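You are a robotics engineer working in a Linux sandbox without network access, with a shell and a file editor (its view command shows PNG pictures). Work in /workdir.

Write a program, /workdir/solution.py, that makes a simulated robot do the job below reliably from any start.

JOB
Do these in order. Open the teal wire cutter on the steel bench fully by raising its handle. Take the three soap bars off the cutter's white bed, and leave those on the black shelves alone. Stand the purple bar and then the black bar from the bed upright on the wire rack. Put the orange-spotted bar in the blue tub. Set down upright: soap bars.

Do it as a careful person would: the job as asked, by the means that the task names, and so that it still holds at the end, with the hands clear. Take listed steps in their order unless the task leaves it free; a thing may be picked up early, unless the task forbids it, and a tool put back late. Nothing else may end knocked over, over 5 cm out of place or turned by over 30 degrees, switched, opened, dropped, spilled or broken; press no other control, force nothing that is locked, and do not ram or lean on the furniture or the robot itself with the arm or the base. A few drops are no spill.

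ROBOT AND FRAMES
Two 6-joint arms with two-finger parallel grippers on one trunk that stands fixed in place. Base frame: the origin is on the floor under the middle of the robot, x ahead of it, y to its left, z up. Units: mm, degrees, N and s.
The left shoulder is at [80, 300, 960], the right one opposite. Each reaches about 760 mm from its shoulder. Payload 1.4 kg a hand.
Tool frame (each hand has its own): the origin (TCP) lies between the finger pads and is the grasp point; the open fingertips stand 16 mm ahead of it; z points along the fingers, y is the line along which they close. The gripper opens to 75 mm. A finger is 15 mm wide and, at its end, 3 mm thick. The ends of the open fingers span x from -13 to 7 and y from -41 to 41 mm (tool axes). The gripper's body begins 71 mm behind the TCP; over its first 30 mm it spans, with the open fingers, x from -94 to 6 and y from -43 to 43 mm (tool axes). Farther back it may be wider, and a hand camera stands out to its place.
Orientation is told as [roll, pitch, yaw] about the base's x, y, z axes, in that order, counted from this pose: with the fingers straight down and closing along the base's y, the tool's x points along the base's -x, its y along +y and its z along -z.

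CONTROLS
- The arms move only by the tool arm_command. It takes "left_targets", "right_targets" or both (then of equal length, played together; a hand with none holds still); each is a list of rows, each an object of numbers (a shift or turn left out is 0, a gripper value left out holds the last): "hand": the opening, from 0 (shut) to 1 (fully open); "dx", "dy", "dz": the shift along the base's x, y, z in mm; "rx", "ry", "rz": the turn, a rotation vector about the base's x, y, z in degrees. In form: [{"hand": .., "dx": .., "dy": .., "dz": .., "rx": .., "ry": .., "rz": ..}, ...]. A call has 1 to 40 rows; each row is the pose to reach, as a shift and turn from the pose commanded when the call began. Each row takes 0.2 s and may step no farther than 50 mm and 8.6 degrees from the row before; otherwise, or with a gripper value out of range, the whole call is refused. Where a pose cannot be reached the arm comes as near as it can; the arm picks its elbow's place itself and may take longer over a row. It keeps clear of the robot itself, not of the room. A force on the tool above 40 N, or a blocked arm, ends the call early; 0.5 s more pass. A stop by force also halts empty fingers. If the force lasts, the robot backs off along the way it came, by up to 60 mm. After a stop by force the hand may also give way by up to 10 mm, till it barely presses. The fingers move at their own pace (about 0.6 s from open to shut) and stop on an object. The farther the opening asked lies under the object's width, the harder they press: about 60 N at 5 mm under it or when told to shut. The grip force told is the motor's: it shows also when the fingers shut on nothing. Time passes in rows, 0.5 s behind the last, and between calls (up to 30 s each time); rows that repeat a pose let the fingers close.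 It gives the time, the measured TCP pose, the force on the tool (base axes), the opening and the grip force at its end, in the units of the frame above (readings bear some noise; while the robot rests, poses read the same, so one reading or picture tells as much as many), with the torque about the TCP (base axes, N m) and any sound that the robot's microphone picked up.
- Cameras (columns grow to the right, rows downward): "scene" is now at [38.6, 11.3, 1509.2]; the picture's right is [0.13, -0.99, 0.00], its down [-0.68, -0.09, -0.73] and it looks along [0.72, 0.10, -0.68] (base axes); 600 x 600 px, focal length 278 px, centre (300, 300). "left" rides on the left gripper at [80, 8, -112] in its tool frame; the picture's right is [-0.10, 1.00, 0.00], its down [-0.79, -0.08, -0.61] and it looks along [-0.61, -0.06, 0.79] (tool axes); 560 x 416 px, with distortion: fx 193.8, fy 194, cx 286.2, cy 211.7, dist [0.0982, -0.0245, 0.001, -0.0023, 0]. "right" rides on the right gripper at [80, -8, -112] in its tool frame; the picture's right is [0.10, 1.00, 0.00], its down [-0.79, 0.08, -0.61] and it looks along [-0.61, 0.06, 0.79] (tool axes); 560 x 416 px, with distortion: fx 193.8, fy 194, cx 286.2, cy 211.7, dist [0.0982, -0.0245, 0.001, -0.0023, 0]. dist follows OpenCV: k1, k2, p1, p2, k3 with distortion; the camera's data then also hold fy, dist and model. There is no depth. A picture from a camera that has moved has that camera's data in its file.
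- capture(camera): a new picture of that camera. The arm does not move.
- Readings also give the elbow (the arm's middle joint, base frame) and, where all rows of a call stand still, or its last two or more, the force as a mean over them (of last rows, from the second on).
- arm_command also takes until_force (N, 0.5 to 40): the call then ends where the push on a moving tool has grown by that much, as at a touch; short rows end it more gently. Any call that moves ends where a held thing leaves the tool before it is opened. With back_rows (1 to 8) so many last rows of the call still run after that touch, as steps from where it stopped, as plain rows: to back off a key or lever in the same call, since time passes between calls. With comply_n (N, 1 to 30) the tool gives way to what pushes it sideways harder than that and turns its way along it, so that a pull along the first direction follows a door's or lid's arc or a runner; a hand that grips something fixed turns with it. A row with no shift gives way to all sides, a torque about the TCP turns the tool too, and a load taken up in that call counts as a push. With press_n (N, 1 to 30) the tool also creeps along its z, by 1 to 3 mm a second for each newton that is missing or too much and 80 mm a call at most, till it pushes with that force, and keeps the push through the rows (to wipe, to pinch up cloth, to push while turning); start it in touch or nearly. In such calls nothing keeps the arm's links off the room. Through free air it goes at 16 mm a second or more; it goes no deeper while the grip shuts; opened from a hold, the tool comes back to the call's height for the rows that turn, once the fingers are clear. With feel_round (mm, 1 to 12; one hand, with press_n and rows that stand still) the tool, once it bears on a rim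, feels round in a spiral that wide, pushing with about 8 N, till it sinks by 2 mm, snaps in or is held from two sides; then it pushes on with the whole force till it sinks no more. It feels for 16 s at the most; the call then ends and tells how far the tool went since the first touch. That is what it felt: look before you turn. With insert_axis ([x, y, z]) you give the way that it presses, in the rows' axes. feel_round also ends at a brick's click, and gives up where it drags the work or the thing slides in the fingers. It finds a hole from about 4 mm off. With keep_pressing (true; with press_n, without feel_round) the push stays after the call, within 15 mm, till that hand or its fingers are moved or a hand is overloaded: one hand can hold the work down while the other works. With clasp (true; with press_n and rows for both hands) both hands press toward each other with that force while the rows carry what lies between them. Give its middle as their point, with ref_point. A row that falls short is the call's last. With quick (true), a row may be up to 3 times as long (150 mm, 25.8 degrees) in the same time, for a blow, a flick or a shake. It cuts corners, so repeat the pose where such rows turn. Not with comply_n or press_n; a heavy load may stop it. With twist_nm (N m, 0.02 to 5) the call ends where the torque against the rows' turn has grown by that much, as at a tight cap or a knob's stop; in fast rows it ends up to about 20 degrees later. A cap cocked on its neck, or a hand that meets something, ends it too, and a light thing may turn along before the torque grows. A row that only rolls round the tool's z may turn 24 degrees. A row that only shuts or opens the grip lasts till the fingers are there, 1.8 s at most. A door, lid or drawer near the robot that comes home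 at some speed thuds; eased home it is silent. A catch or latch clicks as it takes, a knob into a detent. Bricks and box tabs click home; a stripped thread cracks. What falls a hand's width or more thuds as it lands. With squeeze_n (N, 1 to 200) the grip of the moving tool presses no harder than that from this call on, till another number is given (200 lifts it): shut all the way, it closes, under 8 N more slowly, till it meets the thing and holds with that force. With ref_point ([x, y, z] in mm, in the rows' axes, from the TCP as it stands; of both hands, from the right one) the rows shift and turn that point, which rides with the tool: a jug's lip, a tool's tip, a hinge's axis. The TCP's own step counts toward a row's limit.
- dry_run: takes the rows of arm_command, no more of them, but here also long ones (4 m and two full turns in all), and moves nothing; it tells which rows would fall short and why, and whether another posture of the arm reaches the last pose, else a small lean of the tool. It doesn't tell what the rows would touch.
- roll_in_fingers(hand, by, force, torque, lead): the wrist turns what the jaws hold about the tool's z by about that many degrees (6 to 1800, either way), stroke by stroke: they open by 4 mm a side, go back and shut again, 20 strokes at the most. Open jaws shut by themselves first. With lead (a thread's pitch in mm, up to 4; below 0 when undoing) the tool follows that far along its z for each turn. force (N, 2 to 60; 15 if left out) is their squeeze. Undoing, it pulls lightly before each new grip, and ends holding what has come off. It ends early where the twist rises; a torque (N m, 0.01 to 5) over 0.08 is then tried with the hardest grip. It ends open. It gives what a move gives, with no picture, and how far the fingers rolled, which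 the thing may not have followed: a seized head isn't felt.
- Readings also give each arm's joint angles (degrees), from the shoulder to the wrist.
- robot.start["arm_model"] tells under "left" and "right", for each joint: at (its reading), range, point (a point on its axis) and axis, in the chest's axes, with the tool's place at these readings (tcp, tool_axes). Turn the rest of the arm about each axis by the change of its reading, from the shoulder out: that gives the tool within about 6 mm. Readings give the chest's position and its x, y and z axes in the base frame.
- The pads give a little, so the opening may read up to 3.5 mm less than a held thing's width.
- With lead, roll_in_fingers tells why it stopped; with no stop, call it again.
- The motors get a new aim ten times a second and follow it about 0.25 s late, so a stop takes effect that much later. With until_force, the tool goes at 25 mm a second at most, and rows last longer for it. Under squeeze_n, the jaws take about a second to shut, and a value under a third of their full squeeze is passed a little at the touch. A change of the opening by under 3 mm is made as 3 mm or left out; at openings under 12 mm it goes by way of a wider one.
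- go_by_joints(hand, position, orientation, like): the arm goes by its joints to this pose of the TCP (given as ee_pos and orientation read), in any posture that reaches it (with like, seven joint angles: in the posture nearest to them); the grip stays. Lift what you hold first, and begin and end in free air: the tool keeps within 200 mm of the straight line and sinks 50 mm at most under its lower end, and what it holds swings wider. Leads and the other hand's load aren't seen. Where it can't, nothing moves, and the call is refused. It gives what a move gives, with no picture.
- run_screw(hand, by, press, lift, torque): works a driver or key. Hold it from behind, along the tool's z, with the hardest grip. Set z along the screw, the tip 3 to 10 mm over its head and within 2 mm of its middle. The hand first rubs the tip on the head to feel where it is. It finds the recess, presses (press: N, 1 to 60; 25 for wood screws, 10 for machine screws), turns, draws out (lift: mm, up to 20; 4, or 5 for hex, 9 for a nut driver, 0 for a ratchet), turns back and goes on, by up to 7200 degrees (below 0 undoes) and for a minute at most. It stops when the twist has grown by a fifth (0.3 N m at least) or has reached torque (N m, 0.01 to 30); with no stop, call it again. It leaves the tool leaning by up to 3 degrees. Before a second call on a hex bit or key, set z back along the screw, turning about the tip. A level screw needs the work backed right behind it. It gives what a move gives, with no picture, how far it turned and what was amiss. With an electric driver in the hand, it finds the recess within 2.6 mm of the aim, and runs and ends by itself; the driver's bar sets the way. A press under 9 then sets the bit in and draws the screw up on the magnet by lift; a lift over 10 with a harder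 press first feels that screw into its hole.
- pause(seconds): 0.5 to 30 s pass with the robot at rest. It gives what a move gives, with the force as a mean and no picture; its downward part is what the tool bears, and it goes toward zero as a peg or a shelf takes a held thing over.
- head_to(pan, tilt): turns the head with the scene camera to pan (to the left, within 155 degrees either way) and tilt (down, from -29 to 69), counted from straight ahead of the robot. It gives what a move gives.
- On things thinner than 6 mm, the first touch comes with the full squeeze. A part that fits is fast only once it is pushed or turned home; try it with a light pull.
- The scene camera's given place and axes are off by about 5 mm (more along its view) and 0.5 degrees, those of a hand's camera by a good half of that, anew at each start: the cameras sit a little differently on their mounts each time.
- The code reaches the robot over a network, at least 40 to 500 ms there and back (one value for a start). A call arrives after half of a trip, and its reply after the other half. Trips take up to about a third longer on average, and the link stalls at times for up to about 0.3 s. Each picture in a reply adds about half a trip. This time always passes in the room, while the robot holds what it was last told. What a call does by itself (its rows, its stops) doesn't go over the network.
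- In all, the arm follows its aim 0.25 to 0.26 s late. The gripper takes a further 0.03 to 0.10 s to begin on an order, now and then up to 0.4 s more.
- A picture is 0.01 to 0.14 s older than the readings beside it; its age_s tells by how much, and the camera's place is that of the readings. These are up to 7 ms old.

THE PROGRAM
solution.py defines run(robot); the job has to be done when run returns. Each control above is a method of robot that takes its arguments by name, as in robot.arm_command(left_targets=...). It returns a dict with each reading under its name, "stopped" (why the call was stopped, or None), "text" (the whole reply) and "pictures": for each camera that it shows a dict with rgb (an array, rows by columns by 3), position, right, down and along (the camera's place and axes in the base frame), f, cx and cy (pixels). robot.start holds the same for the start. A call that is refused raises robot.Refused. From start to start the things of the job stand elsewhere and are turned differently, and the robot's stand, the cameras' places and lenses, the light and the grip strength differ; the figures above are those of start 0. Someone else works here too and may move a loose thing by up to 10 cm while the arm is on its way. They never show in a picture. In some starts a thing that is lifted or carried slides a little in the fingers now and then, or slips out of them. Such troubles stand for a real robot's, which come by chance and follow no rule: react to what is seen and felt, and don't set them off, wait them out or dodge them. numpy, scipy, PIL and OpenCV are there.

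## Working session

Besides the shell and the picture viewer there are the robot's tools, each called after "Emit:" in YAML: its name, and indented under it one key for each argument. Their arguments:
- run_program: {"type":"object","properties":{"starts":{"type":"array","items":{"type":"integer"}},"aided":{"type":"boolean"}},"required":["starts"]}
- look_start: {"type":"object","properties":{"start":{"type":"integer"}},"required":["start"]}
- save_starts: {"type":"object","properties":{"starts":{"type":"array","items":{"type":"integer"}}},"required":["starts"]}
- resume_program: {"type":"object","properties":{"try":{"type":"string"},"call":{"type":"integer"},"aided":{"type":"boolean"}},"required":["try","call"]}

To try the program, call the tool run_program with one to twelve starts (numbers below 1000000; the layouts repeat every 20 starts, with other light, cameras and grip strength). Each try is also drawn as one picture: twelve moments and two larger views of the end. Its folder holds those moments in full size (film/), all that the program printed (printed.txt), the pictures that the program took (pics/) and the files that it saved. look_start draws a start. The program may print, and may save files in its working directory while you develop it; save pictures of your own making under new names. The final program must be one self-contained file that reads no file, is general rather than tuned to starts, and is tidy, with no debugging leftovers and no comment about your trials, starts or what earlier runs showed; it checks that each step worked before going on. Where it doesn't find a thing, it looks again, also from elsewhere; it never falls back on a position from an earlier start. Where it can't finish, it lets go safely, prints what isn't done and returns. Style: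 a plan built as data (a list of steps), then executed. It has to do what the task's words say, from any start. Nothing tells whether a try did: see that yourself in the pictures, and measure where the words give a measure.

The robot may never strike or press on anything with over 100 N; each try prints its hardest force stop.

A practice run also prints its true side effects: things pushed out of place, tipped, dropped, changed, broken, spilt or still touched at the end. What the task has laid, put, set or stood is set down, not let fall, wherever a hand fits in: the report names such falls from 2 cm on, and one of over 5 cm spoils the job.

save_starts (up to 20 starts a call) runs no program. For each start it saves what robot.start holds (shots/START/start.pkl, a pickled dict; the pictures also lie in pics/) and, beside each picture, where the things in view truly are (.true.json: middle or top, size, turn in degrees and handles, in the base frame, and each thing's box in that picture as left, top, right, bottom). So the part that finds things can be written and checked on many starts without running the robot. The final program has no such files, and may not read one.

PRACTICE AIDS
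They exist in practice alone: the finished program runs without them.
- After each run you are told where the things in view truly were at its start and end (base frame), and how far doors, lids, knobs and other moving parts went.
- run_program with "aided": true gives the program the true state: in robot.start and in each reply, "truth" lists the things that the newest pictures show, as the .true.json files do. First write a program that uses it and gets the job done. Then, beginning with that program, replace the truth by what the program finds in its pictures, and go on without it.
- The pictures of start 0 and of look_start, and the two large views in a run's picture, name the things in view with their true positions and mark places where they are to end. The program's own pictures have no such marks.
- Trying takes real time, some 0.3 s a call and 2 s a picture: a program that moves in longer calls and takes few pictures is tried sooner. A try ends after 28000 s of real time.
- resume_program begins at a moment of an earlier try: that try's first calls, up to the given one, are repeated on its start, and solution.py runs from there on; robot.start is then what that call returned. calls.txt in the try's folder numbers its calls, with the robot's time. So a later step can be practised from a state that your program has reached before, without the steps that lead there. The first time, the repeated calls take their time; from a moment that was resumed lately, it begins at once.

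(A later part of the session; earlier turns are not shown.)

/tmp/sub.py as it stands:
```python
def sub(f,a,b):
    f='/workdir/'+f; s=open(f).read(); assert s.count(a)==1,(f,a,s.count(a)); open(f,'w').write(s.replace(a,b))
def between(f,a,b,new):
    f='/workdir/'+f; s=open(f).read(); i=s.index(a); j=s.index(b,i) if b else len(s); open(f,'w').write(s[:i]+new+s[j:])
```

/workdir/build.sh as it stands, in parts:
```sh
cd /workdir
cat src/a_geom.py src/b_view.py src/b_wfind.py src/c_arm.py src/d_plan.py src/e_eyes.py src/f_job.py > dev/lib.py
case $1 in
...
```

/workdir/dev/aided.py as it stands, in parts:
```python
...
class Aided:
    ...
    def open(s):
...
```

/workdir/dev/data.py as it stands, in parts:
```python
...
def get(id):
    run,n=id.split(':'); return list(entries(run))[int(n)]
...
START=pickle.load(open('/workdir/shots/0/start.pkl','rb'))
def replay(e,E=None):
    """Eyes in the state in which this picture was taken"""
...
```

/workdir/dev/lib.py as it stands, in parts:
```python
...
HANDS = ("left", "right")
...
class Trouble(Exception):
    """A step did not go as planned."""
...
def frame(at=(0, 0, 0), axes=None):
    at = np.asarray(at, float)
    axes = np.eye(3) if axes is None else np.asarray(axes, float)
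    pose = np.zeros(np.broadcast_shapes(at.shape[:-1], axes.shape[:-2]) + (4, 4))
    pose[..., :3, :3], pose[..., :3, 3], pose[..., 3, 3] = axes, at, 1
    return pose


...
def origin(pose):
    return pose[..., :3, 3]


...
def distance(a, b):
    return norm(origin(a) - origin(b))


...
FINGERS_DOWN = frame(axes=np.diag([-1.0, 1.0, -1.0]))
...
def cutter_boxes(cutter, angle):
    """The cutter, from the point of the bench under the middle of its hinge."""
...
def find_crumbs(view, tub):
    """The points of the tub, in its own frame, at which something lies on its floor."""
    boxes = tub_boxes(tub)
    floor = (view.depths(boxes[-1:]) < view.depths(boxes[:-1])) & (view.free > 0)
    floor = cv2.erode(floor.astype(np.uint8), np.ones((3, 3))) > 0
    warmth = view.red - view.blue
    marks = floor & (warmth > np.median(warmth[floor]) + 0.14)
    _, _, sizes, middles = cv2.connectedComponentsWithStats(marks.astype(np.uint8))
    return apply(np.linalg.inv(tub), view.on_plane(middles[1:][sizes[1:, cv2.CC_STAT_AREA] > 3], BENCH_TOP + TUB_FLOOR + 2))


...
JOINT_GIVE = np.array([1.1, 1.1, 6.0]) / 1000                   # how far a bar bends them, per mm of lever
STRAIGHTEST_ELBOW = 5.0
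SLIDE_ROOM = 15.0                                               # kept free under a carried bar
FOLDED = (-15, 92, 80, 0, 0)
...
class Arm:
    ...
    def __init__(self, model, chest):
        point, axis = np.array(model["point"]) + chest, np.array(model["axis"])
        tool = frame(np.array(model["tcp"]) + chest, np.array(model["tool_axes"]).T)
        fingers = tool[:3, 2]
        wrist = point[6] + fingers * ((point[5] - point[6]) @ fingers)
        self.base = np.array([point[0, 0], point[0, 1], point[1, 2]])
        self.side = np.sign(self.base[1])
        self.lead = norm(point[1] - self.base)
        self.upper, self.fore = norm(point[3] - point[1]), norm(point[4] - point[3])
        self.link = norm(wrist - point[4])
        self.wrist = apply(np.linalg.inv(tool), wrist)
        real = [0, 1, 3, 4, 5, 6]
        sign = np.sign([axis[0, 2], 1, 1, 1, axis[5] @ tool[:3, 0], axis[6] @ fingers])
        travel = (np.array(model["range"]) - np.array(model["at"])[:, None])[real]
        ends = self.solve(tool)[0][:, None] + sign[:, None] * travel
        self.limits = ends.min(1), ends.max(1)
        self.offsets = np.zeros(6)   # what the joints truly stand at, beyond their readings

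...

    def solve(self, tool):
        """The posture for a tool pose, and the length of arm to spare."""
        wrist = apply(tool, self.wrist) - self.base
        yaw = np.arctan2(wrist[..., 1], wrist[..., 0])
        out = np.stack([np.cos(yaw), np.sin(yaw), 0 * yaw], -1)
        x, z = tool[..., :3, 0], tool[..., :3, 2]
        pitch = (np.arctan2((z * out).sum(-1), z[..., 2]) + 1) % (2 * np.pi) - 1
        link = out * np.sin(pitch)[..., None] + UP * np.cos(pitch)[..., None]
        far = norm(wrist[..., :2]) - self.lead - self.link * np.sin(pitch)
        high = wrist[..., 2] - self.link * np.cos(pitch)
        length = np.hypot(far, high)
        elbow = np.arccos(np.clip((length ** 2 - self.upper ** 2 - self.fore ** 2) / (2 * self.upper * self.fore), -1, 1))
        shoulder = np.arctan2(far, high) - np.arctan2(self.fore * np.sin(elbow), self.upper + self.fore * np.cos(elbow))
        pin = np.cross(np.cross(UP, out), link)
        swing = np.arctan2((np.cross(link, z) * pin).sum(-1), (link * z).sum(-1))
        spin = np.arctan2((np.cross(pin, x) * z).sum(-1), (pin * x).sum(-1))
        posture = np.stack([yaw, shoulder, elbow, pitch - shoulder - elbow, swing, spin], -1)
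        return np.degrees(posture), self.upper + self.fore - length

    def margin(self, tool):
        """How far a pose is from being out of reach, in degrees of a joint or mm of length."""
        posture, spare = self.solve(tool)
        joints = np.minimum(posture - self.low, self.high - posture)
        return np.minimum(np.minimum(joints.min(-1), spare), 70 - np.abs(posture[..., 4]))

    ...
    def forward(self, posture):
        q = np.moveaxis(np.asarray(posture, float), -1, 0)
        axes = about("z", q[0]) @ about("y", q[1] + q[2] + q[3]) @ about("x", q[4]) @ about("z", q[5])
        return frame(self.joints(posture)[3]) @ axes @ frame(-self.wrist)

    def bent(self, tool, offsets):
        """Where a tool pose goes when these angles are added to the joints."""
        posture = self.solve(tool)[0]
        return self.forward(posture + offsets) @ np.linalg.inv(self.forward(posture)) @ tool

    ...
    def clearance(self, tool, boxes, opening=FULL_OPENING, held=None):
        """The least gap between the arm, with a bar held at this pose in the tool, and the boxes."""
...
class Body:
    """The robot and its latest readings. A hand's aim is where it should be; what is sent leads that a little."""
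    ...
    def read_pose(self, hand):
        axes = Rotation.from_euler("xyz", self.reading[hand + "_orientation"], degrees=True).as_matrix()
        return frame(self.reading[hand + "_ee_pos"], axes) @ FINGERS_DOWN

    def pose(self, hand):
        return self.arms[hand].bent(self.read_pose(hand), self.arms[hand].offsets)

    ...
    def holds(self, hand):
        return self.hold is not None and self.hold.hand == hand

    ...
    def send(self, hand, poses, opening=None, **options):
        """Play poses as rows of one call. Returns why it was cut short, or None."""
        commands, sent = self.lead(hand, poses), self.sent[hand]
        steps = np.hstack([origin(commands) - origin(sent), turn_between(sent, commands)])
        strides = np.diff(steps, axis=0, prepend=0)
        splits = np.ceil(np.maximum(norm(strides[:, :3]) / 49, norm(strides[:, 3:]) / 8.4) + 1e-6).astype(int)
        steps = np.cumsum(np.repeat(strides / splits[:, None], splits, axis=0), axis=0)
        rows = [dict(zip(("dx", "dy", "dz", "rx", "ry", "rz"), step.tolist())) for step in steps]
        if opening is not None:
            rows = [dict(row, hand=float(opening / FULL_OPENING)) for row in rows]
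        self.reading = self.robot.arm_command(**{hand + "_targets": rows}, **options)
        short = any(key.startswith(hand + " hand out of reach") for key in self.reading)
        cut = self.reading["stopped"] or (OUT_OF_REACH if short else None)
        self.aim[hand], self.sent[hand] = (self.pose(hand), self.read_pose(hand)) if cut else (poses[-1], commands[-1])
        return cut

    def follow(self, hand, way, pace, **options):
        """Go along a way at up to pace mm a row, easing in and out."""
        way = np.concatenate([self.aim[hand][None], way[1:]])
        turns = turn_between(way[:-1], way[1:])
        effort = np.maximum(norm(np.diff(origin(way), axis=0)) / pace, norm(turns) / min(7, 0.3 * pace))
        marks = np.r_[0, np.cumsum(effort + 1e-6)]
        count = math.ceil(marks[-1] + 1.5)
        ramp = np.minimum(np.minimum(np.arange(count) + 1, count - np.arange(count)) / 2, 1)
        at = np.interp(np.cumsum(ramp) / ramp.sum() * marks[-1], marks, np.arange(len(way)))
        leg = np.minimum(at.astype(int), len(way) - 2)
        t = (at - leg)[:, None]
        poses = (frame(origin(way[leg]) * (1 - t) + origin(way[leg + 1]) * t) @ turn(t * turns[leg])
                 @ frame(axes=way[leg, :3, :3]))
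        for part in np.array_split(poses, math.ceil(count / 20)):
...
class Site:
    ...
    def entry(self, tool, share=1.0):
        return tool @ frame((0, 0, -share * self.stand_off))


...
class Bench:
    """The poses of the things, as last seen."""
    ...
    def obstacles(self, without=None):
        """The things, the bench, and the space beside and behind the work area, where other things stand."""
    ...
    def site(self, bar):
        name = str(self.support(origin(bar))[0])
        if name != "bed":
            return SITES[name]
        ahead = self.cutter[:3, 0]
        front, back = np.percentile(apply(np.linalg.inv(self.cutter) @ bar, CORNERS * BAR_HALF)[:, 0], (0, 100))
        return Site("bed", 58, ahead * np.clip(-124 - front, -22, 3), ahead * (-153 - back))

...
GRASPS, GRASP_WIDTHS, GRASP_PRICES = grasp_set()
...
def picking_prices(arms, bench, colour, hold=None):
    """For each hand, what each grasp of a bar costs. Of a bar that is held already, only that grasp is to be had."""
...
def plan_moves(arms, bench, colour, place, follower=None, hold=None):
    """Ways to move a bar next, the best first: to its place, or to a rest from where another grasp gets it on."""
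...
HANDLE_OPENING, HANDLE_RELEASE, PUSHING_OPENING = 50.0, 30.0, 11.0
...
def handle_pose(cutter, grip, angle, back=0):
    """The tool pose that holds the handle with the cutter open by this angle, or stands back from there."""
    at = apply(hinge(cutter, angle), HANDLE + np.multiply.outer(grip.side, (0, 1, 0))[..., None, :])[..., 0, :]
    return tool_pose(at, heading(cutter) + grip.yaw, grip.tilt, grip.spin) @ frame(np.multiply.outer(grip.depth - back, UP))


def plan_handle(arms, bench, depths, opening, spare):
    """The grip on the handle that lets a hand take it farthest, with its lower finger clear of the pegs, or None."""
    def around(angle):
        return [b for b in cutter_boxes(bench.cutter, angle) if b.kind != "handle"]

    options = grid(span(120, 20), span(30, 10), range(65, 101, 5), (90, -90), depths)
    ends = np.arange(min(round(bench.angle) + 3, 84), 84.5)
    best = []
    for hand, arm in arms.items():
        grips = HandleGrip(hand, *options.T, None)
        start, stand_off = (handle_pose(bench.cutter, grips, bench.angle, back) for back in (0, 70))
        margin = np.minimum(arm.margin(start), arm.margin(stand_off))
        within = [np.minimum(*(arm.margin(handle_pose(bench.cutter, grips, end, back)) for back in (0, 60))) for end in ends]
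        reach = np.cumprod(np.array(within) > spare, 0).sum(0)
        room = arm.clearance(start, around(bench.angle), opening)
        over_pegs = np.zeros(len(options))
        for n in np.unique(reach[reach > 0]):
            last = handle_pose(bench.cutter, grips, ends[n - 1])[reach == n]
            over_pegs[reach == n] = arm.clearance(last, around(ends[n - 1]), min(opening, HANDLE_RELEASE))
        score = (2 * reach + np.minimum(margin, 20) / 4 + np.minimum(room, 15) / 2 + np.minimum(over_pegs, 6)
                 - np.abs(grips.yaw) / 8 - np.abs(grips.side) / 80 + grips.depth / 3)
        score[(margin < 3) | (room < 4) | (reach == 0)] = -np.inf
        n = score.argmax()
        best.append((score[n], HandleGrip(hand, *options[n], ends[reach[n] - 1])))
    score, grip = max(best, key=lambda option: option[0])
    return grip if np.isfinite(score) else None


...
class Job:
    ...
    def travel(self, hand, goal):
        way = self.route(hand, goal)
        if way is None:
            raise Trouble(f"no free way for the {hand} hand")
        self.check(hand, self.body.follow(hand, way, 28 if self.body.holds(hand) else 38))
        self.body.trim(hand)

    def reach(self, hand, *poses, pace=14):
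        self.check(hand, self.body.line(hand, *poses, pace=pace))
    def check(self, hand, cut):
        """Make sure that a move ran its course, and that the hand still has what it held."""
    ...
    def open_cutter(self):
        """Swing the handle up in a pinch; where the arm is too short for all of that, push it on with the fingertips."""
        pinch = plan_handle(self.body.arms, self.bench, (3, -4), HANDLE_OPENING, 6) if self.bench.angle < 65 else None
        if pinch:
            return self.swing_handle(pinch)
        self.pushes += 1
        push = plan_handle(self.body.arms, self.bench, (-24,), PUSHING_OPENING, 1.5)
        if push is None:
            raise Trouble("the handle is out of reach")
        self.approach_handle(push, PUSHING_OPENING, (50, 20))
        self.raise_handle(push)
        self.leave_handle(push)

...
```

Emit:
resume_program:
  try: "019_start62"
  call: 12
  aided: true

```text
start 62: the program ran to its end; ended at 37 s after 4 calls; force stops 0; side effects: none; picture: runs/020_start62/film.png
truly, at the start (base frame, mm): soap cutter handle middle [734.0, -50.0, 1054.0], turned to 50.0 degrees (shut 0.0, open 74.0); lavender soap bar middle [655.0, -206.0, 965.0], turned 88.0 degrees; charcoal soap bar middle [655.0, -94.0, 965.0], turned 92.0 degrees; orange-spotted soap bar middle [655.0, 50.0, 965.0], turned 90.0 degrees; scrap tub middle [550.0, 260.0, 930.0], turned 90.0 degrees; wire drying rack middle [566.0, -427.0, 901.0], turned -78.0 degrees; wire soap cutter middle [624.0, -50.0, 922.0], turned 90.0 degrees
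truly, at the end (base frame, mm): soap cutter handle middle [734.0, -50.0, 1054.0], turned to 50.0 degrees (shut 0.0, open 74.0); lavender soap bar middle [655.0, -206.0, 965.0], turned 88.0 degrees; charcoal soap bar middle [655.0, -94.0, 965.0], turned 92.0 degrees; orange-spotted soap bar middle [655.0, 50.0, 965.0], turned 90.0 degrees; scrap tub middle [550.0, 260.0, 930.0], turned 90.0 degrees; second wire peg middle [628.0, -159.0, 1104.0], turned to -0.0 degrees (shut 0.0, open 360.0); first wire peg middle [628.0, -187.0, 1104.0], turned to 0.0 degrees (shut 0.0, open 360.0); third wire peg middle [628.0, -130.0, 1104.0], turned to -0.0 degrees (shut 0.0, open 360.0); fourth wire peg middle [628.0, -102.0, 1104.0], turned to -0.0 degrees (shut 0.0, open 360.0); wire soap cutter middle [624.0, -50.0, 922.0], turned 90.0 degrees; wire drying rack middle [566.0, -427.0, 901.0], turned -78.0 degrees
truly, parts that move: soap cutter handle turns from 0 (shut) to 74 (open) degrees: 50 at the start, 50 to 50 on the way, 50 at the end; alcohol spray bottle trigger turns from 0 (shut) to 20 (open) degrees: -0 at the start, -0 to -0 on the way, -0 at the end; second wire peg turns from 0 (shut) to 360 (open) degrees: -0 at the start, -0 to -0 on the way, -0 at the end; first wire peg turns from 0 (shut) to 360 (open) degrees: 0 at the start, 0 to 0 on the way, 0 at the end; third wire peg turns from 0 (shut) to 360 (open) degrees: -0 at the start, -0 to -0 on the way, -0 at the end; fourth wire peg turns from 0 (shut) to 360 (open) degrees: -0 at the start, -0 to -0 on the way, -0 at the end
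{'stopped': None, 'left_ee_pos': [104.8, 543.9, 1032.2], 'left_orientation': [-0.4, -23.4, 80.5], 'left_grip_width': 75.0, 'left_finger_force': 0.1, 'right_ee_pos': [644.1, -166.0, 1150.7], 'right_orientation': [87.5, 2.4, -88.2], 'right_grip_width': 49.9, 'right_finger_force': 0.0}
{'left_ee_pos': [104.8, 544.0, 1032.3], 'left_grip_width': 75.0, 'left_finger_force': 0.0, 'right_ee_pos': [644.1, -166.1, 1151.0], 'right_grip_width': 49.9, 'right_finger_force': 0.2}
```

Emit:
resume_program:
  try: "019_start62"
  call: 13
  aided: true

```text
start 62: the program ran to its end; ended at 38 s after 4 calls; force stops 0; side effects: none; picture: runs/021_start62/film.png
truly, at the start (base frame, mm): soap cutter handle middle [734.0, -50.0, 1054.0], turned to 50.0 degrees (shut 0.0, open 74.0); lavender soap bar middle [655.0, -206.0, 965.0], turned 88.0 degrees; charcoal soap bar middle [655.0, -94.0, 965.0], turned 92.0 degrees; orange-spotted soap bar middle [655.0, 50.0, 965.0], turned 90.0 degrees; scrap tub middle [550.0, 260.0, 930.0], turned 90.0 degrees; wire drying rack middle [566.0, -427.0, 901.0], turned -78.0 degrees; wire soap cutter middle [624.0, -50.0, 922.0], turned 90.0 degrees
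truly, at the end (base frame, mm): soap cutter handle middle [741.0, -50.0, 1054.0], turned to 53.0 degrees (shut 0.0, open 74.0); lavender soap bar middle [655.0, -206.0, 965.0], turned 88.0 degrees; charcoal soap bar middle [655.0, -94.0, 965.0], turned 92.0 degrees; orange-spotted soap bar middle [655.0, 50.0, 965.0], turned 90.0 degrees; scrap tub middle [550.0, 260.0, 930.0], turned 90.0 degrees; second wire peg middle [637.0, -159.0, 1110.0], turned to -0.0 degrees (shut 0.0, open 360.0); first wire peg middle [637.0, -187.0, 1110.0], turned to 0.0 degrees (shut 0.0, open 360.0); third wire peg middle [637.0, -130.0, 1110.0], turned to -0.0 degrees (shut 0.0, open 360.0); fourth wire peg middle [637.0, -102.0, 1110.0], turned to -0.0 degrees (shut 0.0, open 360.0); wire soap cutter middle [624.0, -50.0, 922.0], turned 90.0 degrees; wire drying rack middle [566.0, -427.0, 901.0], turned -78.0 degrees
truly, parts that move: soap cutter handle turns from 0 (shut) to 74 (open) degrees: 50 at the start, 50 to 53 on the way, 53 at the end; second wire peg turns from 0 (shut) to 360 (open) degrees: -0 at the start, -0 to -0 on the way, -0 at the end; first wire peg turns from 0 (shut) to 360 (open) degrees: 0 at the start, 0 to 0 on the way, 0 at the end; third wire peg turns from 0 (shut) to 360 (open) degrees: -0 at the start, -0 to -0 on the way, -0 at the end; fourth wire peg turns from 0 (shut) to 360 (open) degrees: -0 at the start, -0 to -0 on the way, -0 at the end; fifth wire peg turns from 0 (shut) to 360 (open) degrees: 0 at the start, 0 to 0 on the way, 0 at the end
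{'stopped': None, 'left_ee_pos': [104.8, 544.0, 1032.3], 'left_orientation': [-0.4, -23.4, 80.5], 'left_grip_width': 75.0, 'left_finger_force': 0.0, 'right_ee_pos': [643.7, -165.2, 1155.2], 'right_orientation': [88.5, 2.2, -87.7], 'right_grip_width': 0.0, 'right_finger_force': 36.0}
{'left_ee_pos': [104.8, 544.1, 1032.3], 'left_grip_width': 75.0, 'left_finger_force': 0.1, 'right_ee_pos': [643.8, -165.3, 1155.2], 'right_grip_width': 0.0, 'right_finger_force': 36.1}
```

```bash
cd /workdir && ls runs/021_start62/pics runs/020_start62/pics && python - <<'E'
from PIL import Image
import glob
a=[Image.open(sorted(glob.glob(f'runs/{r}_start62/pics/*right.png'))[-1]).rotate(180) for r in ('020','021')]
W=Image.new('RGB',(1120,416)); W.paste(a[0],(0,0)); W.paste(a[1],(560,0)); W.save('pics/m.png')
E
```

```text
runs/020_start62/pics:
020_left.json
020_left.png
021_right.json
021_right.png
022_scene.json
022_scene.png

runs/021_start62/pics:
022_left.json
022_left.png
023_right.json
023_right.png
024_scene.json
024_scene.png
```

View /workdir/pics/m.png

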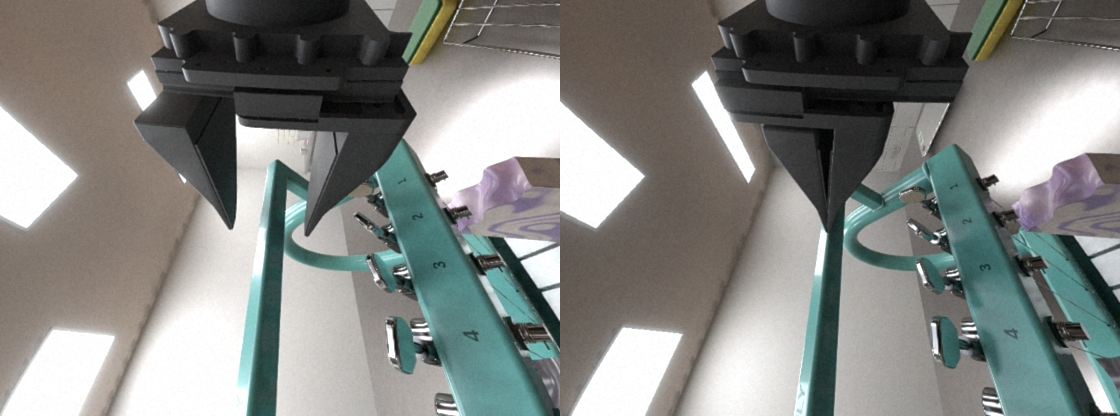

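```bash
cd /workdir/dev && cat > w21.py <<'E'
from data import *
arms=Body(type('R',(),dict(start=START))).arms
for x,y in [(700,100),(650,350),(750,-50),(800,-200),(750,50),(700,0),(650,150),(800,200),(700,200),(650,50),(650,-50)]:
    b=Bench(); b.cutter=frame((x,y,890)); b.angle=50; s=f'{x},{y}: '
    for D in [(3,-4),(3,),(6,),(0,)]:
        g=plan_handle(arms,b,D,50,6); ar=lambda a:[q for q in cutter_boxes(b.cutter,a) if q.kind!='handle']
        s+=f"{g.hand[0]} t{g.tilt:.0f} d{g.depth:.0f} e{g.end:.0f} r{arms[g.hand].clearance(handle_pose(b.cutter,g,50),ar(50),50):.0f}/{arms[g.hand].clearance(handle_pose(b.cutter,g,g.end),ar(g.end),30):.0f} | "
    print(s)
E
OMP_NUM_THREADS=1 python w21.py
```

```text
700,100: l t75 d-4 e83 r13/1 | l t80 d3 e84 r8/-3 | l t75 d6 e81 r9/2 | l t80 d0 e84 r9/-2 | 
650,350: l t65 d-4 e84 r16/7 | l t65 d3 e83 r13/6 | l t65 d6 e83 r12/5 | l t65 d0 e84 r14/6 | 
750,-50: r t90 d-4 e80 r6/-6 | r t85 d3 e75 r6/0 | r t80 d6 e72 r7/3 | r t85 d0 e76 r7/-1 | 
800,-200: r t85 d-4 e68 r8/5 | r t85 d3 e67 r6/3 | r t85 d6 e66 r4/4 | r t85 d0 e68 r7/3 | 
750,50: l t90 d-4 e80 r6/-6 | l t85 d3 e75 r6/0 | l t80 d6 e72 r7/3 | l t85 d0 e76 r7/-1 | 
700,0: l t80 d-4 e83 r11/-2 | l t80 d3 e81 r8/-0 | l t80 d6 e81 r7/-1 | l t80 d0 e82 r9/-1 | 
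650,150: l t65 d-4 e84 r16/7 | l t65 d3 e83 r13/6 | l t65 d6 e83 r12/5 | l t65 d0 e84 r14/6 | 
800,200: l t85 d-4 e69 r8/4 | l t85 d3 e67 r6/3 | l t85 d6 e67 r4/3 | l t85 d0 e68 r7/3 | 
700,200: l t75 d-4 e83 r13/1 | l t75 d3 e83 r10/0 | l t75 d6 e81 r9/2 | l t75 d0 e82 r11/1 | 
650,50: l t70 d-4 e84 r14/4 | l t70 d3 e84 r12/2 | l t70 d6 e84 r10/3 | l t70 d0 e84 r13/3 | 
650,-50: r t70 d-4 e84 r14/4 | r t70 d3 e84 r12/2 | r t70 d6 e84 r10/3 | r t70 d0 e84 r13/3 | 
```

```bash
cd /workdir/dev && python - <<'E'
from sub import *
sub('src/d_plan.py',"def plan_handle(arms, bench, depths, opening, spare):","def plan_handle(arms, bench, depth, opening, spare):")
sub('src/d_plan.py',"(90, -90), depths)","(90, -90), (depth,))")
sub('src/d_plan.py'," - np.abs(grips.side) / 80 + grips.depth / 3)"," - np.abs(grips.side) / 80)")
sub('src/f_job.py',"self.bench, (3, -4), HANDLE_OPENING","self.bench, 3, HANDLE_OPENING")
sub('src/f_job.py',"self.bench, (-24,), PUSHING","self.bench, -24, PUSHING")
# the elbow
between('src/c_arm.py',"        real = [0, 1, 3, 4, 5, 6]","        self.offsets = np.zeros(6)",'''        self.signs = np.sign([axis[0, 2], 1, 1, 1, axis[5] @ tool[:3, 0], axis[6] @ fingers])
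        self.zeros = np.delete(model["at"], RIGID_JOINT) - self.signs * self.solve(tool)[0]
        ends = np.array([self.posture(angles) for angles in np.transpose(model["range"])])
        self.limits = ends.min(0), ends.max(0)
''')
sub('src/c_arm.py','''    def solve(self, tool):
''','''    def posture(self, angles):
        """The posture that the seven joint readings stand for."""
        return (np.delete(angles, RIGID_JOINT) - self.zeros) * self.signs

    def angles(self, posture):
        return np.insert(posture * self.signs + self.zeros, RIGID_JOINT, 0)

    def solve(self, tool):
''')
sub('src/c_arm.py',"STRAIGHTEST_ELBOW = 5.0\n","RIGID_JOINT = 2                                                 # is read, but never moves\nSTRAIGHTEST_ELBOW = 5.0\n")
sub('src/c_arm.py','''        self.aim[hand], self.sent[hand] = (self.pose(hand), self.read_pose(hand)) if cut else (poses[-1], commands[-1])
        return cut
''','''        self.aim[hand], self.sent[hand] = (self.pose(hand), self.read_pose(hand)) if cut else (poses[-1], commands[-1])
        if self.arms[hand].posture(self.reading[hand + "_joint angles"])[2] < -2:
            self.right_elbow(hand)
        return cut

    def right_elbow(self, hand):
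        """An elbow that has gone past straight keeps the arm from drawing in. Bend it back, with the hand staying put."""
        arm = self.arms[hand]
        posture = arm.solve(self.read_pose(hand))[0]
        posture += max(14 - posture[2], 0) * np.array([0, -0.5, 1, -0.5, 0, 0])
        tool = arm.forward(posture)
        orientation = Rotation.from_matrix((tool @ FINGERS_DOWN)[:3, :3]).as_euler("xyz", degrees=True)
        self.reading = self.robot.go_by_joints(hand=hand, position=origin(tool).tolist(), orientation=orientation.tolist(),
                                               like=arm.angles(posture).tolist())
        self.aim[hand], self.sent[hand] = arm.bent(tool, arm.offsets), tool
''')
sub('src/f_job.py','''        self.check(hand, self.body.follow(hand, way, 28 if self.body.holds(hand) else 38))
''','''        self.check(hand, self.body.follow(hand, way, 28 if self.body.holds(hand) else 38))
        if distance(self.body.pose(hand), goal) > 40:
            raise Trouble(f"the {hand} hand did not get there")
''')
sub('src/b_wfind.py',"    marks = floor & (warmth > np.median(warmth[floor]) + 0.14)","    marks = floor & (warmth > np.median(warmth[floor] if floor.any() else warmth) + 0.14)")
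E
sed -i 's/right_elbow/mend_elbow/g' ../src/c_arm.py; sh ../build.sh lib; cat > w22.py <<'E'
from data import *
import lib
e=get('019_start62:15'); ey=replay(e); b=ey.bench; arms=ey.body.arms
print(arms['left'].limits, arms['left'].posture(e['reading']['left_joint angles']), arms['left'].solve(read_pose(e,'left'))[0])
print(b.bars['purple'], b.site(b.bars['purple']).name)
here=picking_prices(arms,b,'purple')
for h in HANDS:
    ok=np.isfinite(here[h]); T=b.bars['purple']@GRASPS[ok]; print(h,ok.sum(),[(GRASP_WIDTHS[ok][i],T[i,:3,2].round(1).tolist(),here[h][ok][i].round()) for i in range(ok.sum())][:8])
bar=b.bars['purple']; boxes=b.obstacles('purple'); site=b.site(bar)
for g in range(len(GRASPS)):
    t=bar@GRASPS[g]
    if GRASP_WIDTHS[g]>50 and t[2,2]<-.5: print(t[:3,2],origin(t),[(round(arms[h].margin(t)),round(arms[h].margin(site.entry(t))),round(float(arms[h].clearance(t,boxes,75)),1)) for h in HANDS])
t=time.time(); M=plan_moves(arms,b,'purple','rack','black'); print(time.time()-t,[(round(m.price),m.hand,m.site.name) for m in M])
E
OMP_NUM_THREADS=1 python w22.py
```

```text
(array([-173. ,  -88. ,  -11.7,  -74.2,  -88. , -118. ]), array([148. , 118. , 161.3, 101.8,  88. , 118. ])) [ 79.9 -15.6  92.7  79.5   0.1  -0.6] [ 79.8 -15.6  92.6  79.4   0.1  -0.6]
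[[   1.    -0.     0.2  536.6]
 [  -0.2    0.     1.  -124.6]
 [  -0.    -1.     0.   905. ]
 [   0.     0.     0.     1. ]] bench
left 0 []
right 4 [(np.float64(63.0), [0.1, 0.6, -0.8], np.float64(12.0)), (np.float64(63.0), [0.2, 0.8, -0.6], np.float64(10.0)), (np.float64(63.0), [0.1, 0.5, -0.9], np.float64(18.0)), (np.float64(63.0), [0.1, 0.3, -0.9], np.float64(18.0))]
[-0.2 -0.8 -0.6] [ 538.2 -116.8  914. ] [(-23, -30, -9.6), (-127, -181, -9.6)]
[-0.1 -0.6 -0.8] [ 538.2 -116.8  914. ] [(-38, -48, -9.3), (-112, -163, -9.3)]
[-0.1 -0.5 -0.9] [ 538.2 -116.8  914. ] [(-54, -67, -8.5), (-95, -142, -8.5)]
[-0.1 -0.3 -0.9] [ 538.2 -116.8  914. ] [(-71, -89, -7.4), (-76, -119, -7.4)]
[-0.  -0.2 -1. ] [ 538.2 -116.8  914. ] [(-89, -113, -2.2), (-57, -95, -2.2)]
[-0. -0. -1.] [ 536.6 -124.6  914. ] [(-112, -141, 3.9), (-32, -65, 3.9)]
[ 0.   0.2 -1. ] [ 535.  -132.4  914. ] [(-136, -171, 6.8), (-8, -36, 6.8)]
[ 0.1  0.3 -0.9] [ 535.  -132.4  914. ] [(-158, -198, 7.9), (9, -13, 7.9)]
[ 0.1  0.5 -0.9] [ 535.  -132.4  914. ] [(-179, -224, 9.3), (21, 3, 9.3)]
[ 0.1  0.6 -0.8] [ 535.  -132.4  914. ] [(-201, -250, 11.0), (31, 14, 11.0)]
[ 0.2  0.8 -0.6] [ 535.  -132.4  914. ] [(-222, -274, 13.0), (24, 22, 13.0)]
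[ 0.2  0.8 -0.6] [ 535.  -132.4  914. ] [(-248, -298, -15.0), (7, 19, -15.0)]
[ 0.1  0.6 -0.8] [ 535.  -132.4  914. ] [(-233, -279, -2.6), (8, 16, -2.6)]
[ 0.1  0.5 -0.9] [ 535.  -132.4  914. ] [(-216, -258, 3.3), (7, 13, 3.3)]
[ 0.1  0.3 -0.9] [ 535.  -132.4  914. ] [(-197, -235, 5.8), (6, 4, 5.8)]
[ 0.   0.2 -1. ] [ 535.  -132.4  914. ] [(-178, -211, 5.7), (4, -12, 5.7)]
[-0. -0. -1.] [ 536.6 -124.6  914. ] [(-154, -181, 6.0), (-2, -25, 6.0)]
[-0.  -0.2 -1. ] [ 538.2 -116.8  914. ] [(-130, -152, 6.8), (-19, -55, 6.8)]
[-0.1 -0.3 -0.9] [ 538.2 -116.8  914. ] [(-110, -127, 7.9), (-36, -82, 7.9)]
[-0.1 -0.5 -0.9] [ 538.2 -116.8  914. ] [(-90, -103, 5.7), (-58, -108, 5.7)]
[-0.1 -0.6 -0.8] [ 538.2 -116.8  914. ] [(-70, -79, 1.9), (-80, -133, 1.9)]
[-0.2 -0.8 -0.6] [ 538.2 -116.8  914. ] [(-50, -56, -1.9), (-100, -156, -1.9)]
4.685586929321289 []
```

```bash
cd /workdir && cat build.sh && wc -l src/* && cat src/f_job.py
```

```text
cd /workdir
cat src/a_geom.py src/b_view.py src/b_wfind.py src/c_arm.py src/d_plan.py src/e_eyes.py src/f_job.py > dev/lib.py
case $1 in
 spy) cat dev/lib.py dev/spy.py $2 > solution.py;;
 final) cp dev/lib.py solution.py;;
esac
  207 src/a_geom.py
  297 src/b_view.py
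  231 src/b_wfind.py
  287 src/c_arm.py
  270 src/d_plan.py
  182 src/e_eyes.py
  369 src/f_job.py
 1843 total


# ---------------------------------------------------------------- the job

ATTEMPTS = 12
LONGEST_SLIDE = 36.0   # beyond which a bar hardly stays in the fingers


class Job:
    """The moves that the steps of the plan are made of."""

    def __init__(self, robot):
        self.body, self.bench = Body(robot), Bench()
        self.eyes = Eyes(robot, self.body, self.bench)
        self.missed = {}
        self.taken_from, self.stopped_short = None, False
        self.pushes = 0

    # ---- getting about

    def begin(self):
        for hand, arm in self.body.arms.items():
            self.body.line(hand, shifted(self.body.aim[hand], (-25, 0, 130)), pace=30)
            self.body.follow(hand, arm.fold(self.body.aim[hand]), 38)
        self.eyes.survey()

    def route(self, hand, goal):
        body = self.body
        held = body.hold.pose if body.holds(hand) else None
        return body.arms[hand].route(body.aim[hand], goal, self.bench.obstacles(), max(body.opening(hand), 30), held)

    def travel(self, hand, goal):
        way = self.route(hand, goal)
        if way is None:
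            raise Trouble(f"no free way for the {hand} hand")
        self.check(hand, self.body.follow(hand, way, 28 if self.body.holds(hand) else 38))
        if distance(self.body.pose(hand), goal) > 40:
            raise Trouble(f"the {hand} hand did not get there")
        self.body.trim(hand)

    def reach(self, hand, *poses, pace=14):
        self.check(hand, self.body.line(hand, *poses, pace=pace))

    def check(self, hand, cut):
        """Make sure that a move ran its course, and that the hand still has what it held."""
        body, hold = self.body, self.body.hold
        if body.holds(hand) and (body.opening(hand) < hold.width - 8 or "left the tool" in (cut or "")):
            body.hold = None
            self.eyes.note(hold.colour, self.taken_from)
            self.eyes.last_seen[hold.colour] = origin(body.pose(hand))
            raise Trouble(f"the {hold.colour} bar slipped from the fingers")
        if cut and cut != OUT_OF_REACH:
            raise Trouble(f"the {hand} hand was stopped: {cut}")

    def park(self, hand):
        """Back an empty hand away from whatever it is near, and fold the arm."""
        body, arm = self.body, self.body.arms[hand]
        for _ in range(4):
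            here = body.aim[hand]
            if distance(here, arm.rest()) < 60:
                break
            exits = [shifted(here, up * UP) @ frame((0, 0, -back)) for up, back in ((0, 0), (0, 60), (50, 0), (30, 50))]
            room = [arm.clearance(straight(here, pose)[3:] if n else here, self.bench.obstacles(), body.opening(hand)).mean()
                    - 100 * (arm.margin(pose) < -3) for n, pose in enumerate(exits)]
            way = self.route(hand, arm.rest()) if room[0] > 30 else None
            if way is None:
                body.line(hand, exits[1 + np.argmax(room[1:])], pace=16)
                way = self.route(hand, arm.rest())
            if way is not None and not body.follow(hand, way, 38):
                body.trim(hand)
        if body.opening(hand) < FULL_OPENING - 2:
            body.grip(hand, FULL_OPENING)

    def stand_back_and_look(self):
        for hand in HANDS:
            if not self.body.holds(hand):
                self.park(hand)
        self.eyes.survey()

    def knows(self, name):
        if self.body.hold and self.body.hold.colour == name:
            return True
        return self.bench.cutter is not None and name in {"cutter", *self.bench.places, *self.bench.bars} - self.eyes.doubted

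    def search(self, name):
        """Look at a doubted bar from close by, or for a missing thing from elsewhere."""
        bars = self.bench.bars
        if name in bars:
            self.look_from_above(name, origin(bars[name]))
        else:
            self.look_around(name)
        if name in bars and not is_upright(bars[name]):
            face = apply(bars[name], grid((-35, 35), (0,), (-50, 50)))
            with self.at_vantage(face, 210, bars[name][:3, 1]) as hand:
                self.eyes.tell_ends(hand, name)

    def look_around(self, name):
        """Look with the head turned to either side, then from over one part of the bench after the other."""
        bench, eyes = self.bench, self.eyes
        for pan in (25, -25, 0):
            eyes.turn_head(pan)
            if name not in bench.bars and not self.knows(name):
                eyes.survey([name])
        if bench.cutter is None:
            raise Trouble("the cutter is not in sight")
        points = apply(bench.cutter, grid((-180,), (0, -220, 220, -440, 440), (30,)))
        first = np.r_[eyes.last_seen.get(name, points[0])[:2], points[0, 2]]
        for point in [first, *sorted(points, key=lambda point: norm(point - first))]:
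            if name not in {"cutter", *bench.places, *bench.bars}:
                with contextlib.suppress(Trouble):
                    self.look_from_above(name, point)

    def look_from_above(self, name, point):
        self.eyes.doubted.discard(name)
        with self.at_vantage(point + grid((-50, 50), (-50, 50), (0,)), SEARCH_RANGE) as hand:
            self.eyes.look_at(hand, name, point)

    @contextlib.contextmanager
    def at_vantage(self, points, away, facing=UP):
        """Bring an empty hand to where its camera shows the points, and park it afterwards."""
        options = [option for option in vantage(self.body.arms, self.bench, points, away, facing) if not self.body.holds(option[0])]
        hand, pose = next((option for option in options[:8] if self.route(*option) is not None), (None, None))
        if hand is None:
            raise Trouble("no hand gets a view of the place")
        self.travel(hand, pose)
        yield hand
        self.park(hand)

    # ---- the cutter

    def cutter_is_open(self):
        return self.bench.cutter is not None and self.bench.angle > (81 if self.pushes < 3 else 73)

    def open_cutter(self):
        """Swing the handle up in a pinch; where the arm is too short for all of that, push it on with the fingertips."""
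        pinch = plan_handle(self.body.arms, self.bench, 3, HANDLE_OPENING, 6) if self.bench.angle < 65 else None
        if pinch:
            return self.swing_handle(pinch)
        self.pushes += 1
        push = plan_handle(self.body.arms, self.bench, -24, PUSHING_OPENING, 1.5)
        if push is None:
            raise Trouble("the handle is out of reach")
        self.approach_handle(push, PUSHING_OPENING, (50, 20))
        self.raise_handle(push)
        self.leave_handle(push)

    def swing_handle(self, grip):
        body, hand = self.body, grip.hand
        self.approach_handle(grip, HANDLE_OPENING, (70, 35))
        self.reach(hand, handle_pose(self.bench.cutter, grip, self.bench.angle), pace=12)
        body.grip(hand, 0)
        pinched = 7 < body.opening(hand) < 26
        if pinched:
            self.raise_handle(grip)
        body.grip(hand, HANDLE_RELEASE if pinched else HANDLE_OPENING)
        self.leave_handle(grip)
        if not pinched:
            raise Trouble("the fingers did not close on the handle")

    def approach_handle(self, grip, opening, stand_offs):
        self.body.grip(grip.hand, opening)
        for back in stand_offs:
            self.travel(grip.hand, handle_pose(self.bench.cutter, grip, self.bench.angle, back))
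            self.eyes.hand_view(grip.hand)

    def raise_handle(self, grip):
        bench = self.bench
        arc = [handle_pose(bench.cutter, grip, angle) for angle in np.linspace(bench.angle, grip.end, 8)]
        self.body.line(grip.hand, *arc, pace=10)
        bench.angle = np.interp(np.argmin([distance(pose, self.body.aim[grip.hand]) for pose in arc]), (0, 7), (bench.angle, grip.end))

    def leave_handle(self, grip):
        self.body.line(grip.hand, shifted(handle_pose(self.bench.cutter, grip, self.bench.angle, 60), 6 * UP), pace=16)

    # ---- the bars

    def bar_is_placed(self, colour, place):
        bar = self.bench.bars.get(colour)
        return bar is not None and self.knows(colour) and is_upright(bar) and self.bench.site(bar).name == place

    def move_bar(self, colour, place, follower=None):
        """One pick and set-down: to the bar's place if an arm can, else to a rest on the bench."""
        if place == "tub" and self.bench.crumbs is None:
            return self.look_into_tub()
        move = self.choose_move(colour, place, follower)
        if self.body.hold is None:
            self.pick(colour, move)
        print(f"the {move.hand} hand takes the {colour} bar to the {move.site.name}")
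        self.set_down(colour, move)

    def choose_move(self, colour, place, follower):
        """The best move for which there are free ways to the bar and on to its spot."""
        body, bench = self.body, self.bench
        for move in plan_moves(body.arms, bench, colour, place, follower, body.hold):
            grasp = GRASPS[move.grasp]
            over_spot = move.site.exit(move.spot @ grasp)[-1]
            if body.hold:
                free = self.route(move.hand, over_spot) is not None
            else:
                site, tool = bench.site(bench.bars[colour]), bench.bars[colour] @ grasp
                carry = partial(body.arms[move.hand].route, site.exit(tool)[-1], over_spot, bench.obstacles(colour), 30, np.linalg.inv(grasp))
                free = self.route(move.hand, site.entry(tool)) is not None and carry() is not None
            if free:
                return move
        raise Trouble(f"no way to move the {colour} bar")

    def pick(self, colour, move):
        body, bench, hand, grasp = self.body, self.bench, move.hand, GRASPS[move.grasp]
        site = bench.site(bench.bars[colour])
        self.travel(hand, site.entry(bench.bars[colour] @ grasp))
        self.home_in(hand, colour)
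        if distance(body.aim[hand], site.entry(bench.bars[colour] @ grasp)) > 15:
            self.reach(hand, site.entry(bench.bars[colour] @ grasp))
            self.home_in(hand, colour)
        self.reach(hand, site.entry(bench.bars[colour] @ grasp, 0.45))
        self.home_in(hand, colour)
        self.reach(hand, bench.bars[colour] @ grasp)
        bar = bench.bars[colour]
        tool, site = bar @ grasp, bench.site(bar)
        if distance(body.pose(hand), tool) < 15:
            body.grip(hand, 0)
        self.eyes.note(colour, None)
        if abs(body.opening(hand) - GRASP_WIDTHS[move.grasp]) > 5:
            body.grip(hand, FULL_OPENING)
            body.line(hand, site.entry(tool))
            raise Trouble(f"the fingers did not close on the {colour} bar")
        self.eyes.verdicts[colour].clear()
        self.taken_from, self.stopped_short = bar, False
        body.hold = Hold(hand, colour, np.linalg.inv(grasp), GRASP_WIDTHS[move.grasp], False)
        self.lift_out(hand, site.exit(tool))

    def lift_out(self, hand, way):
        """Lift a bar and draw it clear. One that has slid down in the fingers is put back, to be taken anew."""
        body, colour, height = self.body, self.body.hold.colour, self.body.pose(hand)[2, 3]
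        self.eyes.note_hold()
        self.reach(hand, way[1])
        body.trim(hand)
        if self.eyes.has_slid(self.eyes.hand_view(hand)):
            self.touch_down(hand, body.pose(hand)[2, 3] - height)
            if body.pose(hand)[2, 3] > height + 15:
                self.release(hand)
                self.eyes.note(colour, self.taken_from)
                raise Trouble(f"the {colour} bar slid in the fingers")
        self.reach(hand, *way[1:])
        body.trim(hand)

    def home_in(self, hand, colour):
        """Correct the hand's and the bar's pose by the hand's camera. A bar that it misses is looked for once more."""
        bar, seen = self.bench.bars[colour], self.eyes.bar_ahead(hand, colour)
        if seen is not None:
            self.eyes.note(colour, seen)
            if not alike(seen, bar, 30, 15):
                raise Trouble(f"the {colour} bar is not where it was seen")
        elif not alike(self.missed.get(colour), bar, 15, 20):
            self.missed[colour] = bar
            self.eyes.doubted.add(colour)
            raise Trouble(f"the hand's camera does not show the {colour} bar")

    def set_down(self, colour, move):
        body, hand, site = self.body, move.hand, move.site
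        self.travel(hand, site.exit(move.spot @ np.linalg.inv(body.hold.pose))[-1])
        spot, view = self.confirm_spot(move)
        tool = spot @ np.linalg.inv(body.hold.pose)
        if min(body.arms[hand].margin(pose) for pose in site.exit(tool)) < -2:
            raise Trouble(f"the spot for the {colour} bar is out of reach")
        slack = LONGEST_SLIDE if self.stopped_short or self.eyes.has_slid(view) else 0
        self.reach(hand, site.exit(tool)[-1], shifted(tool, (26 + slack) * UP))
        self.touch_down(hand, 72 + slack)
        if body.pose(hand)[2, 3] > tool[2, 3] + 18 + slack:
            self.stopped_short = True
            self.reach(hand, site.exit(tool)[-1])
            raise Trouble(f"the {colour} bar came to rest too high")
        self.release(hand)
        self.eyes.note(colour, spot)
        body.line(hand, site.exit(tool)[1], pace=14)
        seen = self.eyes.bar_ahead(hand, colour)
        if seen is None:
            self.eyes.doubted.add(colour)
        else:
            self.eyes.note(colour, seen)

    def confirm_spot(self, move):
        """Look once more from over the spot, which goes along with the rack or the tub. Returns it and the hand's view."""
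        name, places = move.site.name, self.bench.places
        if name in places and self.eyes.has_moved(name):
            raise Trouble(f"the {name} is not where it was seen")
        if name != "tub":
            return move.spot, self.eyes.hand_view(move.hand)
        within = np.linalg.inv(places[name]) @ move.spot
        view = self.eyes.tub_ahead(move.hand)
        return places[name] @ within, view

    def touch_down(self, hand, depth):
        """Lower the held bar until the hand stays behind its aim, since something bears the bar."""
        body = self.body
        start, free = body.aim[hand], body.lag(hand)[2]
        for drop in np.arange(6, depth + 1, 6):
            self.reach(hand, shifted(start, -drop * UP), pace=6)
            if body.lag(hand)[2] > free + 7.5:
                return
            free = min(free + 0.5, body.lag(hand)[2])

    def release(self, hand):
        """Ease off, so that the hand does not sink once it is open, and let go."""
        body, hold = self.body, self.body.hold
        body.hold = hold._replace(borne=True)
        self.reach(hand, shifted(body.aim[hand], max(body.lag(hand)[2], 0) * UP))
        body.grip(hand, min(hold.width + RELEASE_GAP, FULL_OPENING))
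        body.hold = None

    def look_into_tub(self):
        """Note what lies on the tub's floor, for the bar to stand clear of it."""
        self.bench.crumbs = []
        with self.at_vantage(apply(self.bench.places["tub"], grid((-50, 50), (-50, 50), (TUB_FLOOR,))), 230) as hand:
            view = self.eyes.tub_ahead(hand)
            self.bench.crumbs = find_crumbs(view, self.bench.places["tub"])

    def finish(self):
        """Put down a bar that is still in a hand, and leave both hands clear."""
        hold = self.body.hold
        if hold:
            with contextlib.suppress(Trouble):
                self.touch_down(hold.hand, bar_foot(self.body.pose(hold.hand) @ hold.pose) - BENCH_TOP + 25)
                self.release(hold.hand)
        for hand in HANDS if self.bench.cutter is not None else ():
            self.park(hand)


def bar_step(words, colour, place, follower=None):
    return Step(words, (place, colour), partial(Job.bar_is_placed, colour=colour, place=place),
                partial(Job.move_bar, colour=colour, place=place, follower=follower))


Step = namedtuple("Step", "words needs is_done attempt")
PLAN = [
    Step("open the cutter", ("cutter",), Job.cutter_is_open, Job.open_cutter),
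    bar_step("stand the purple bar on the rack", "purple", "rack", follower="black"),
    bar_step("stand the black bar on the rack", "black", "rack"),
    bar_step("stand the orange-spotted bar in the tub", "orange", "tub"),
]


def execute(job, plan):
    """Attempt the first step that does not hold, look again, and so on. Returns the steps left undone."""
    attempts = Counter()
    while True:
        undone = [step for step in plan if not step.is_done(job)]
        if not undone:
            return []
        step = undone[0]
        attempts[step.words] += 1
        if attempts[step.words] > ATTEMPTS:
            return undone
        missing = [name for name in step.needs if not job.knows(name)]
        try:
            job.search(missing[0]) if missing else step.attempt(job)
        except (Trouble, job.body.robot.Refused) as trouble:
            print(f"{step.words}: {trouble}")
        job.stand_back_and_look()


def run(robot):
    job = Job(robot)
    try:
        job.begin()
        for step in execute(job, PLAN):
            print("not done:", step.words)
    finally:
        job.finish()
```

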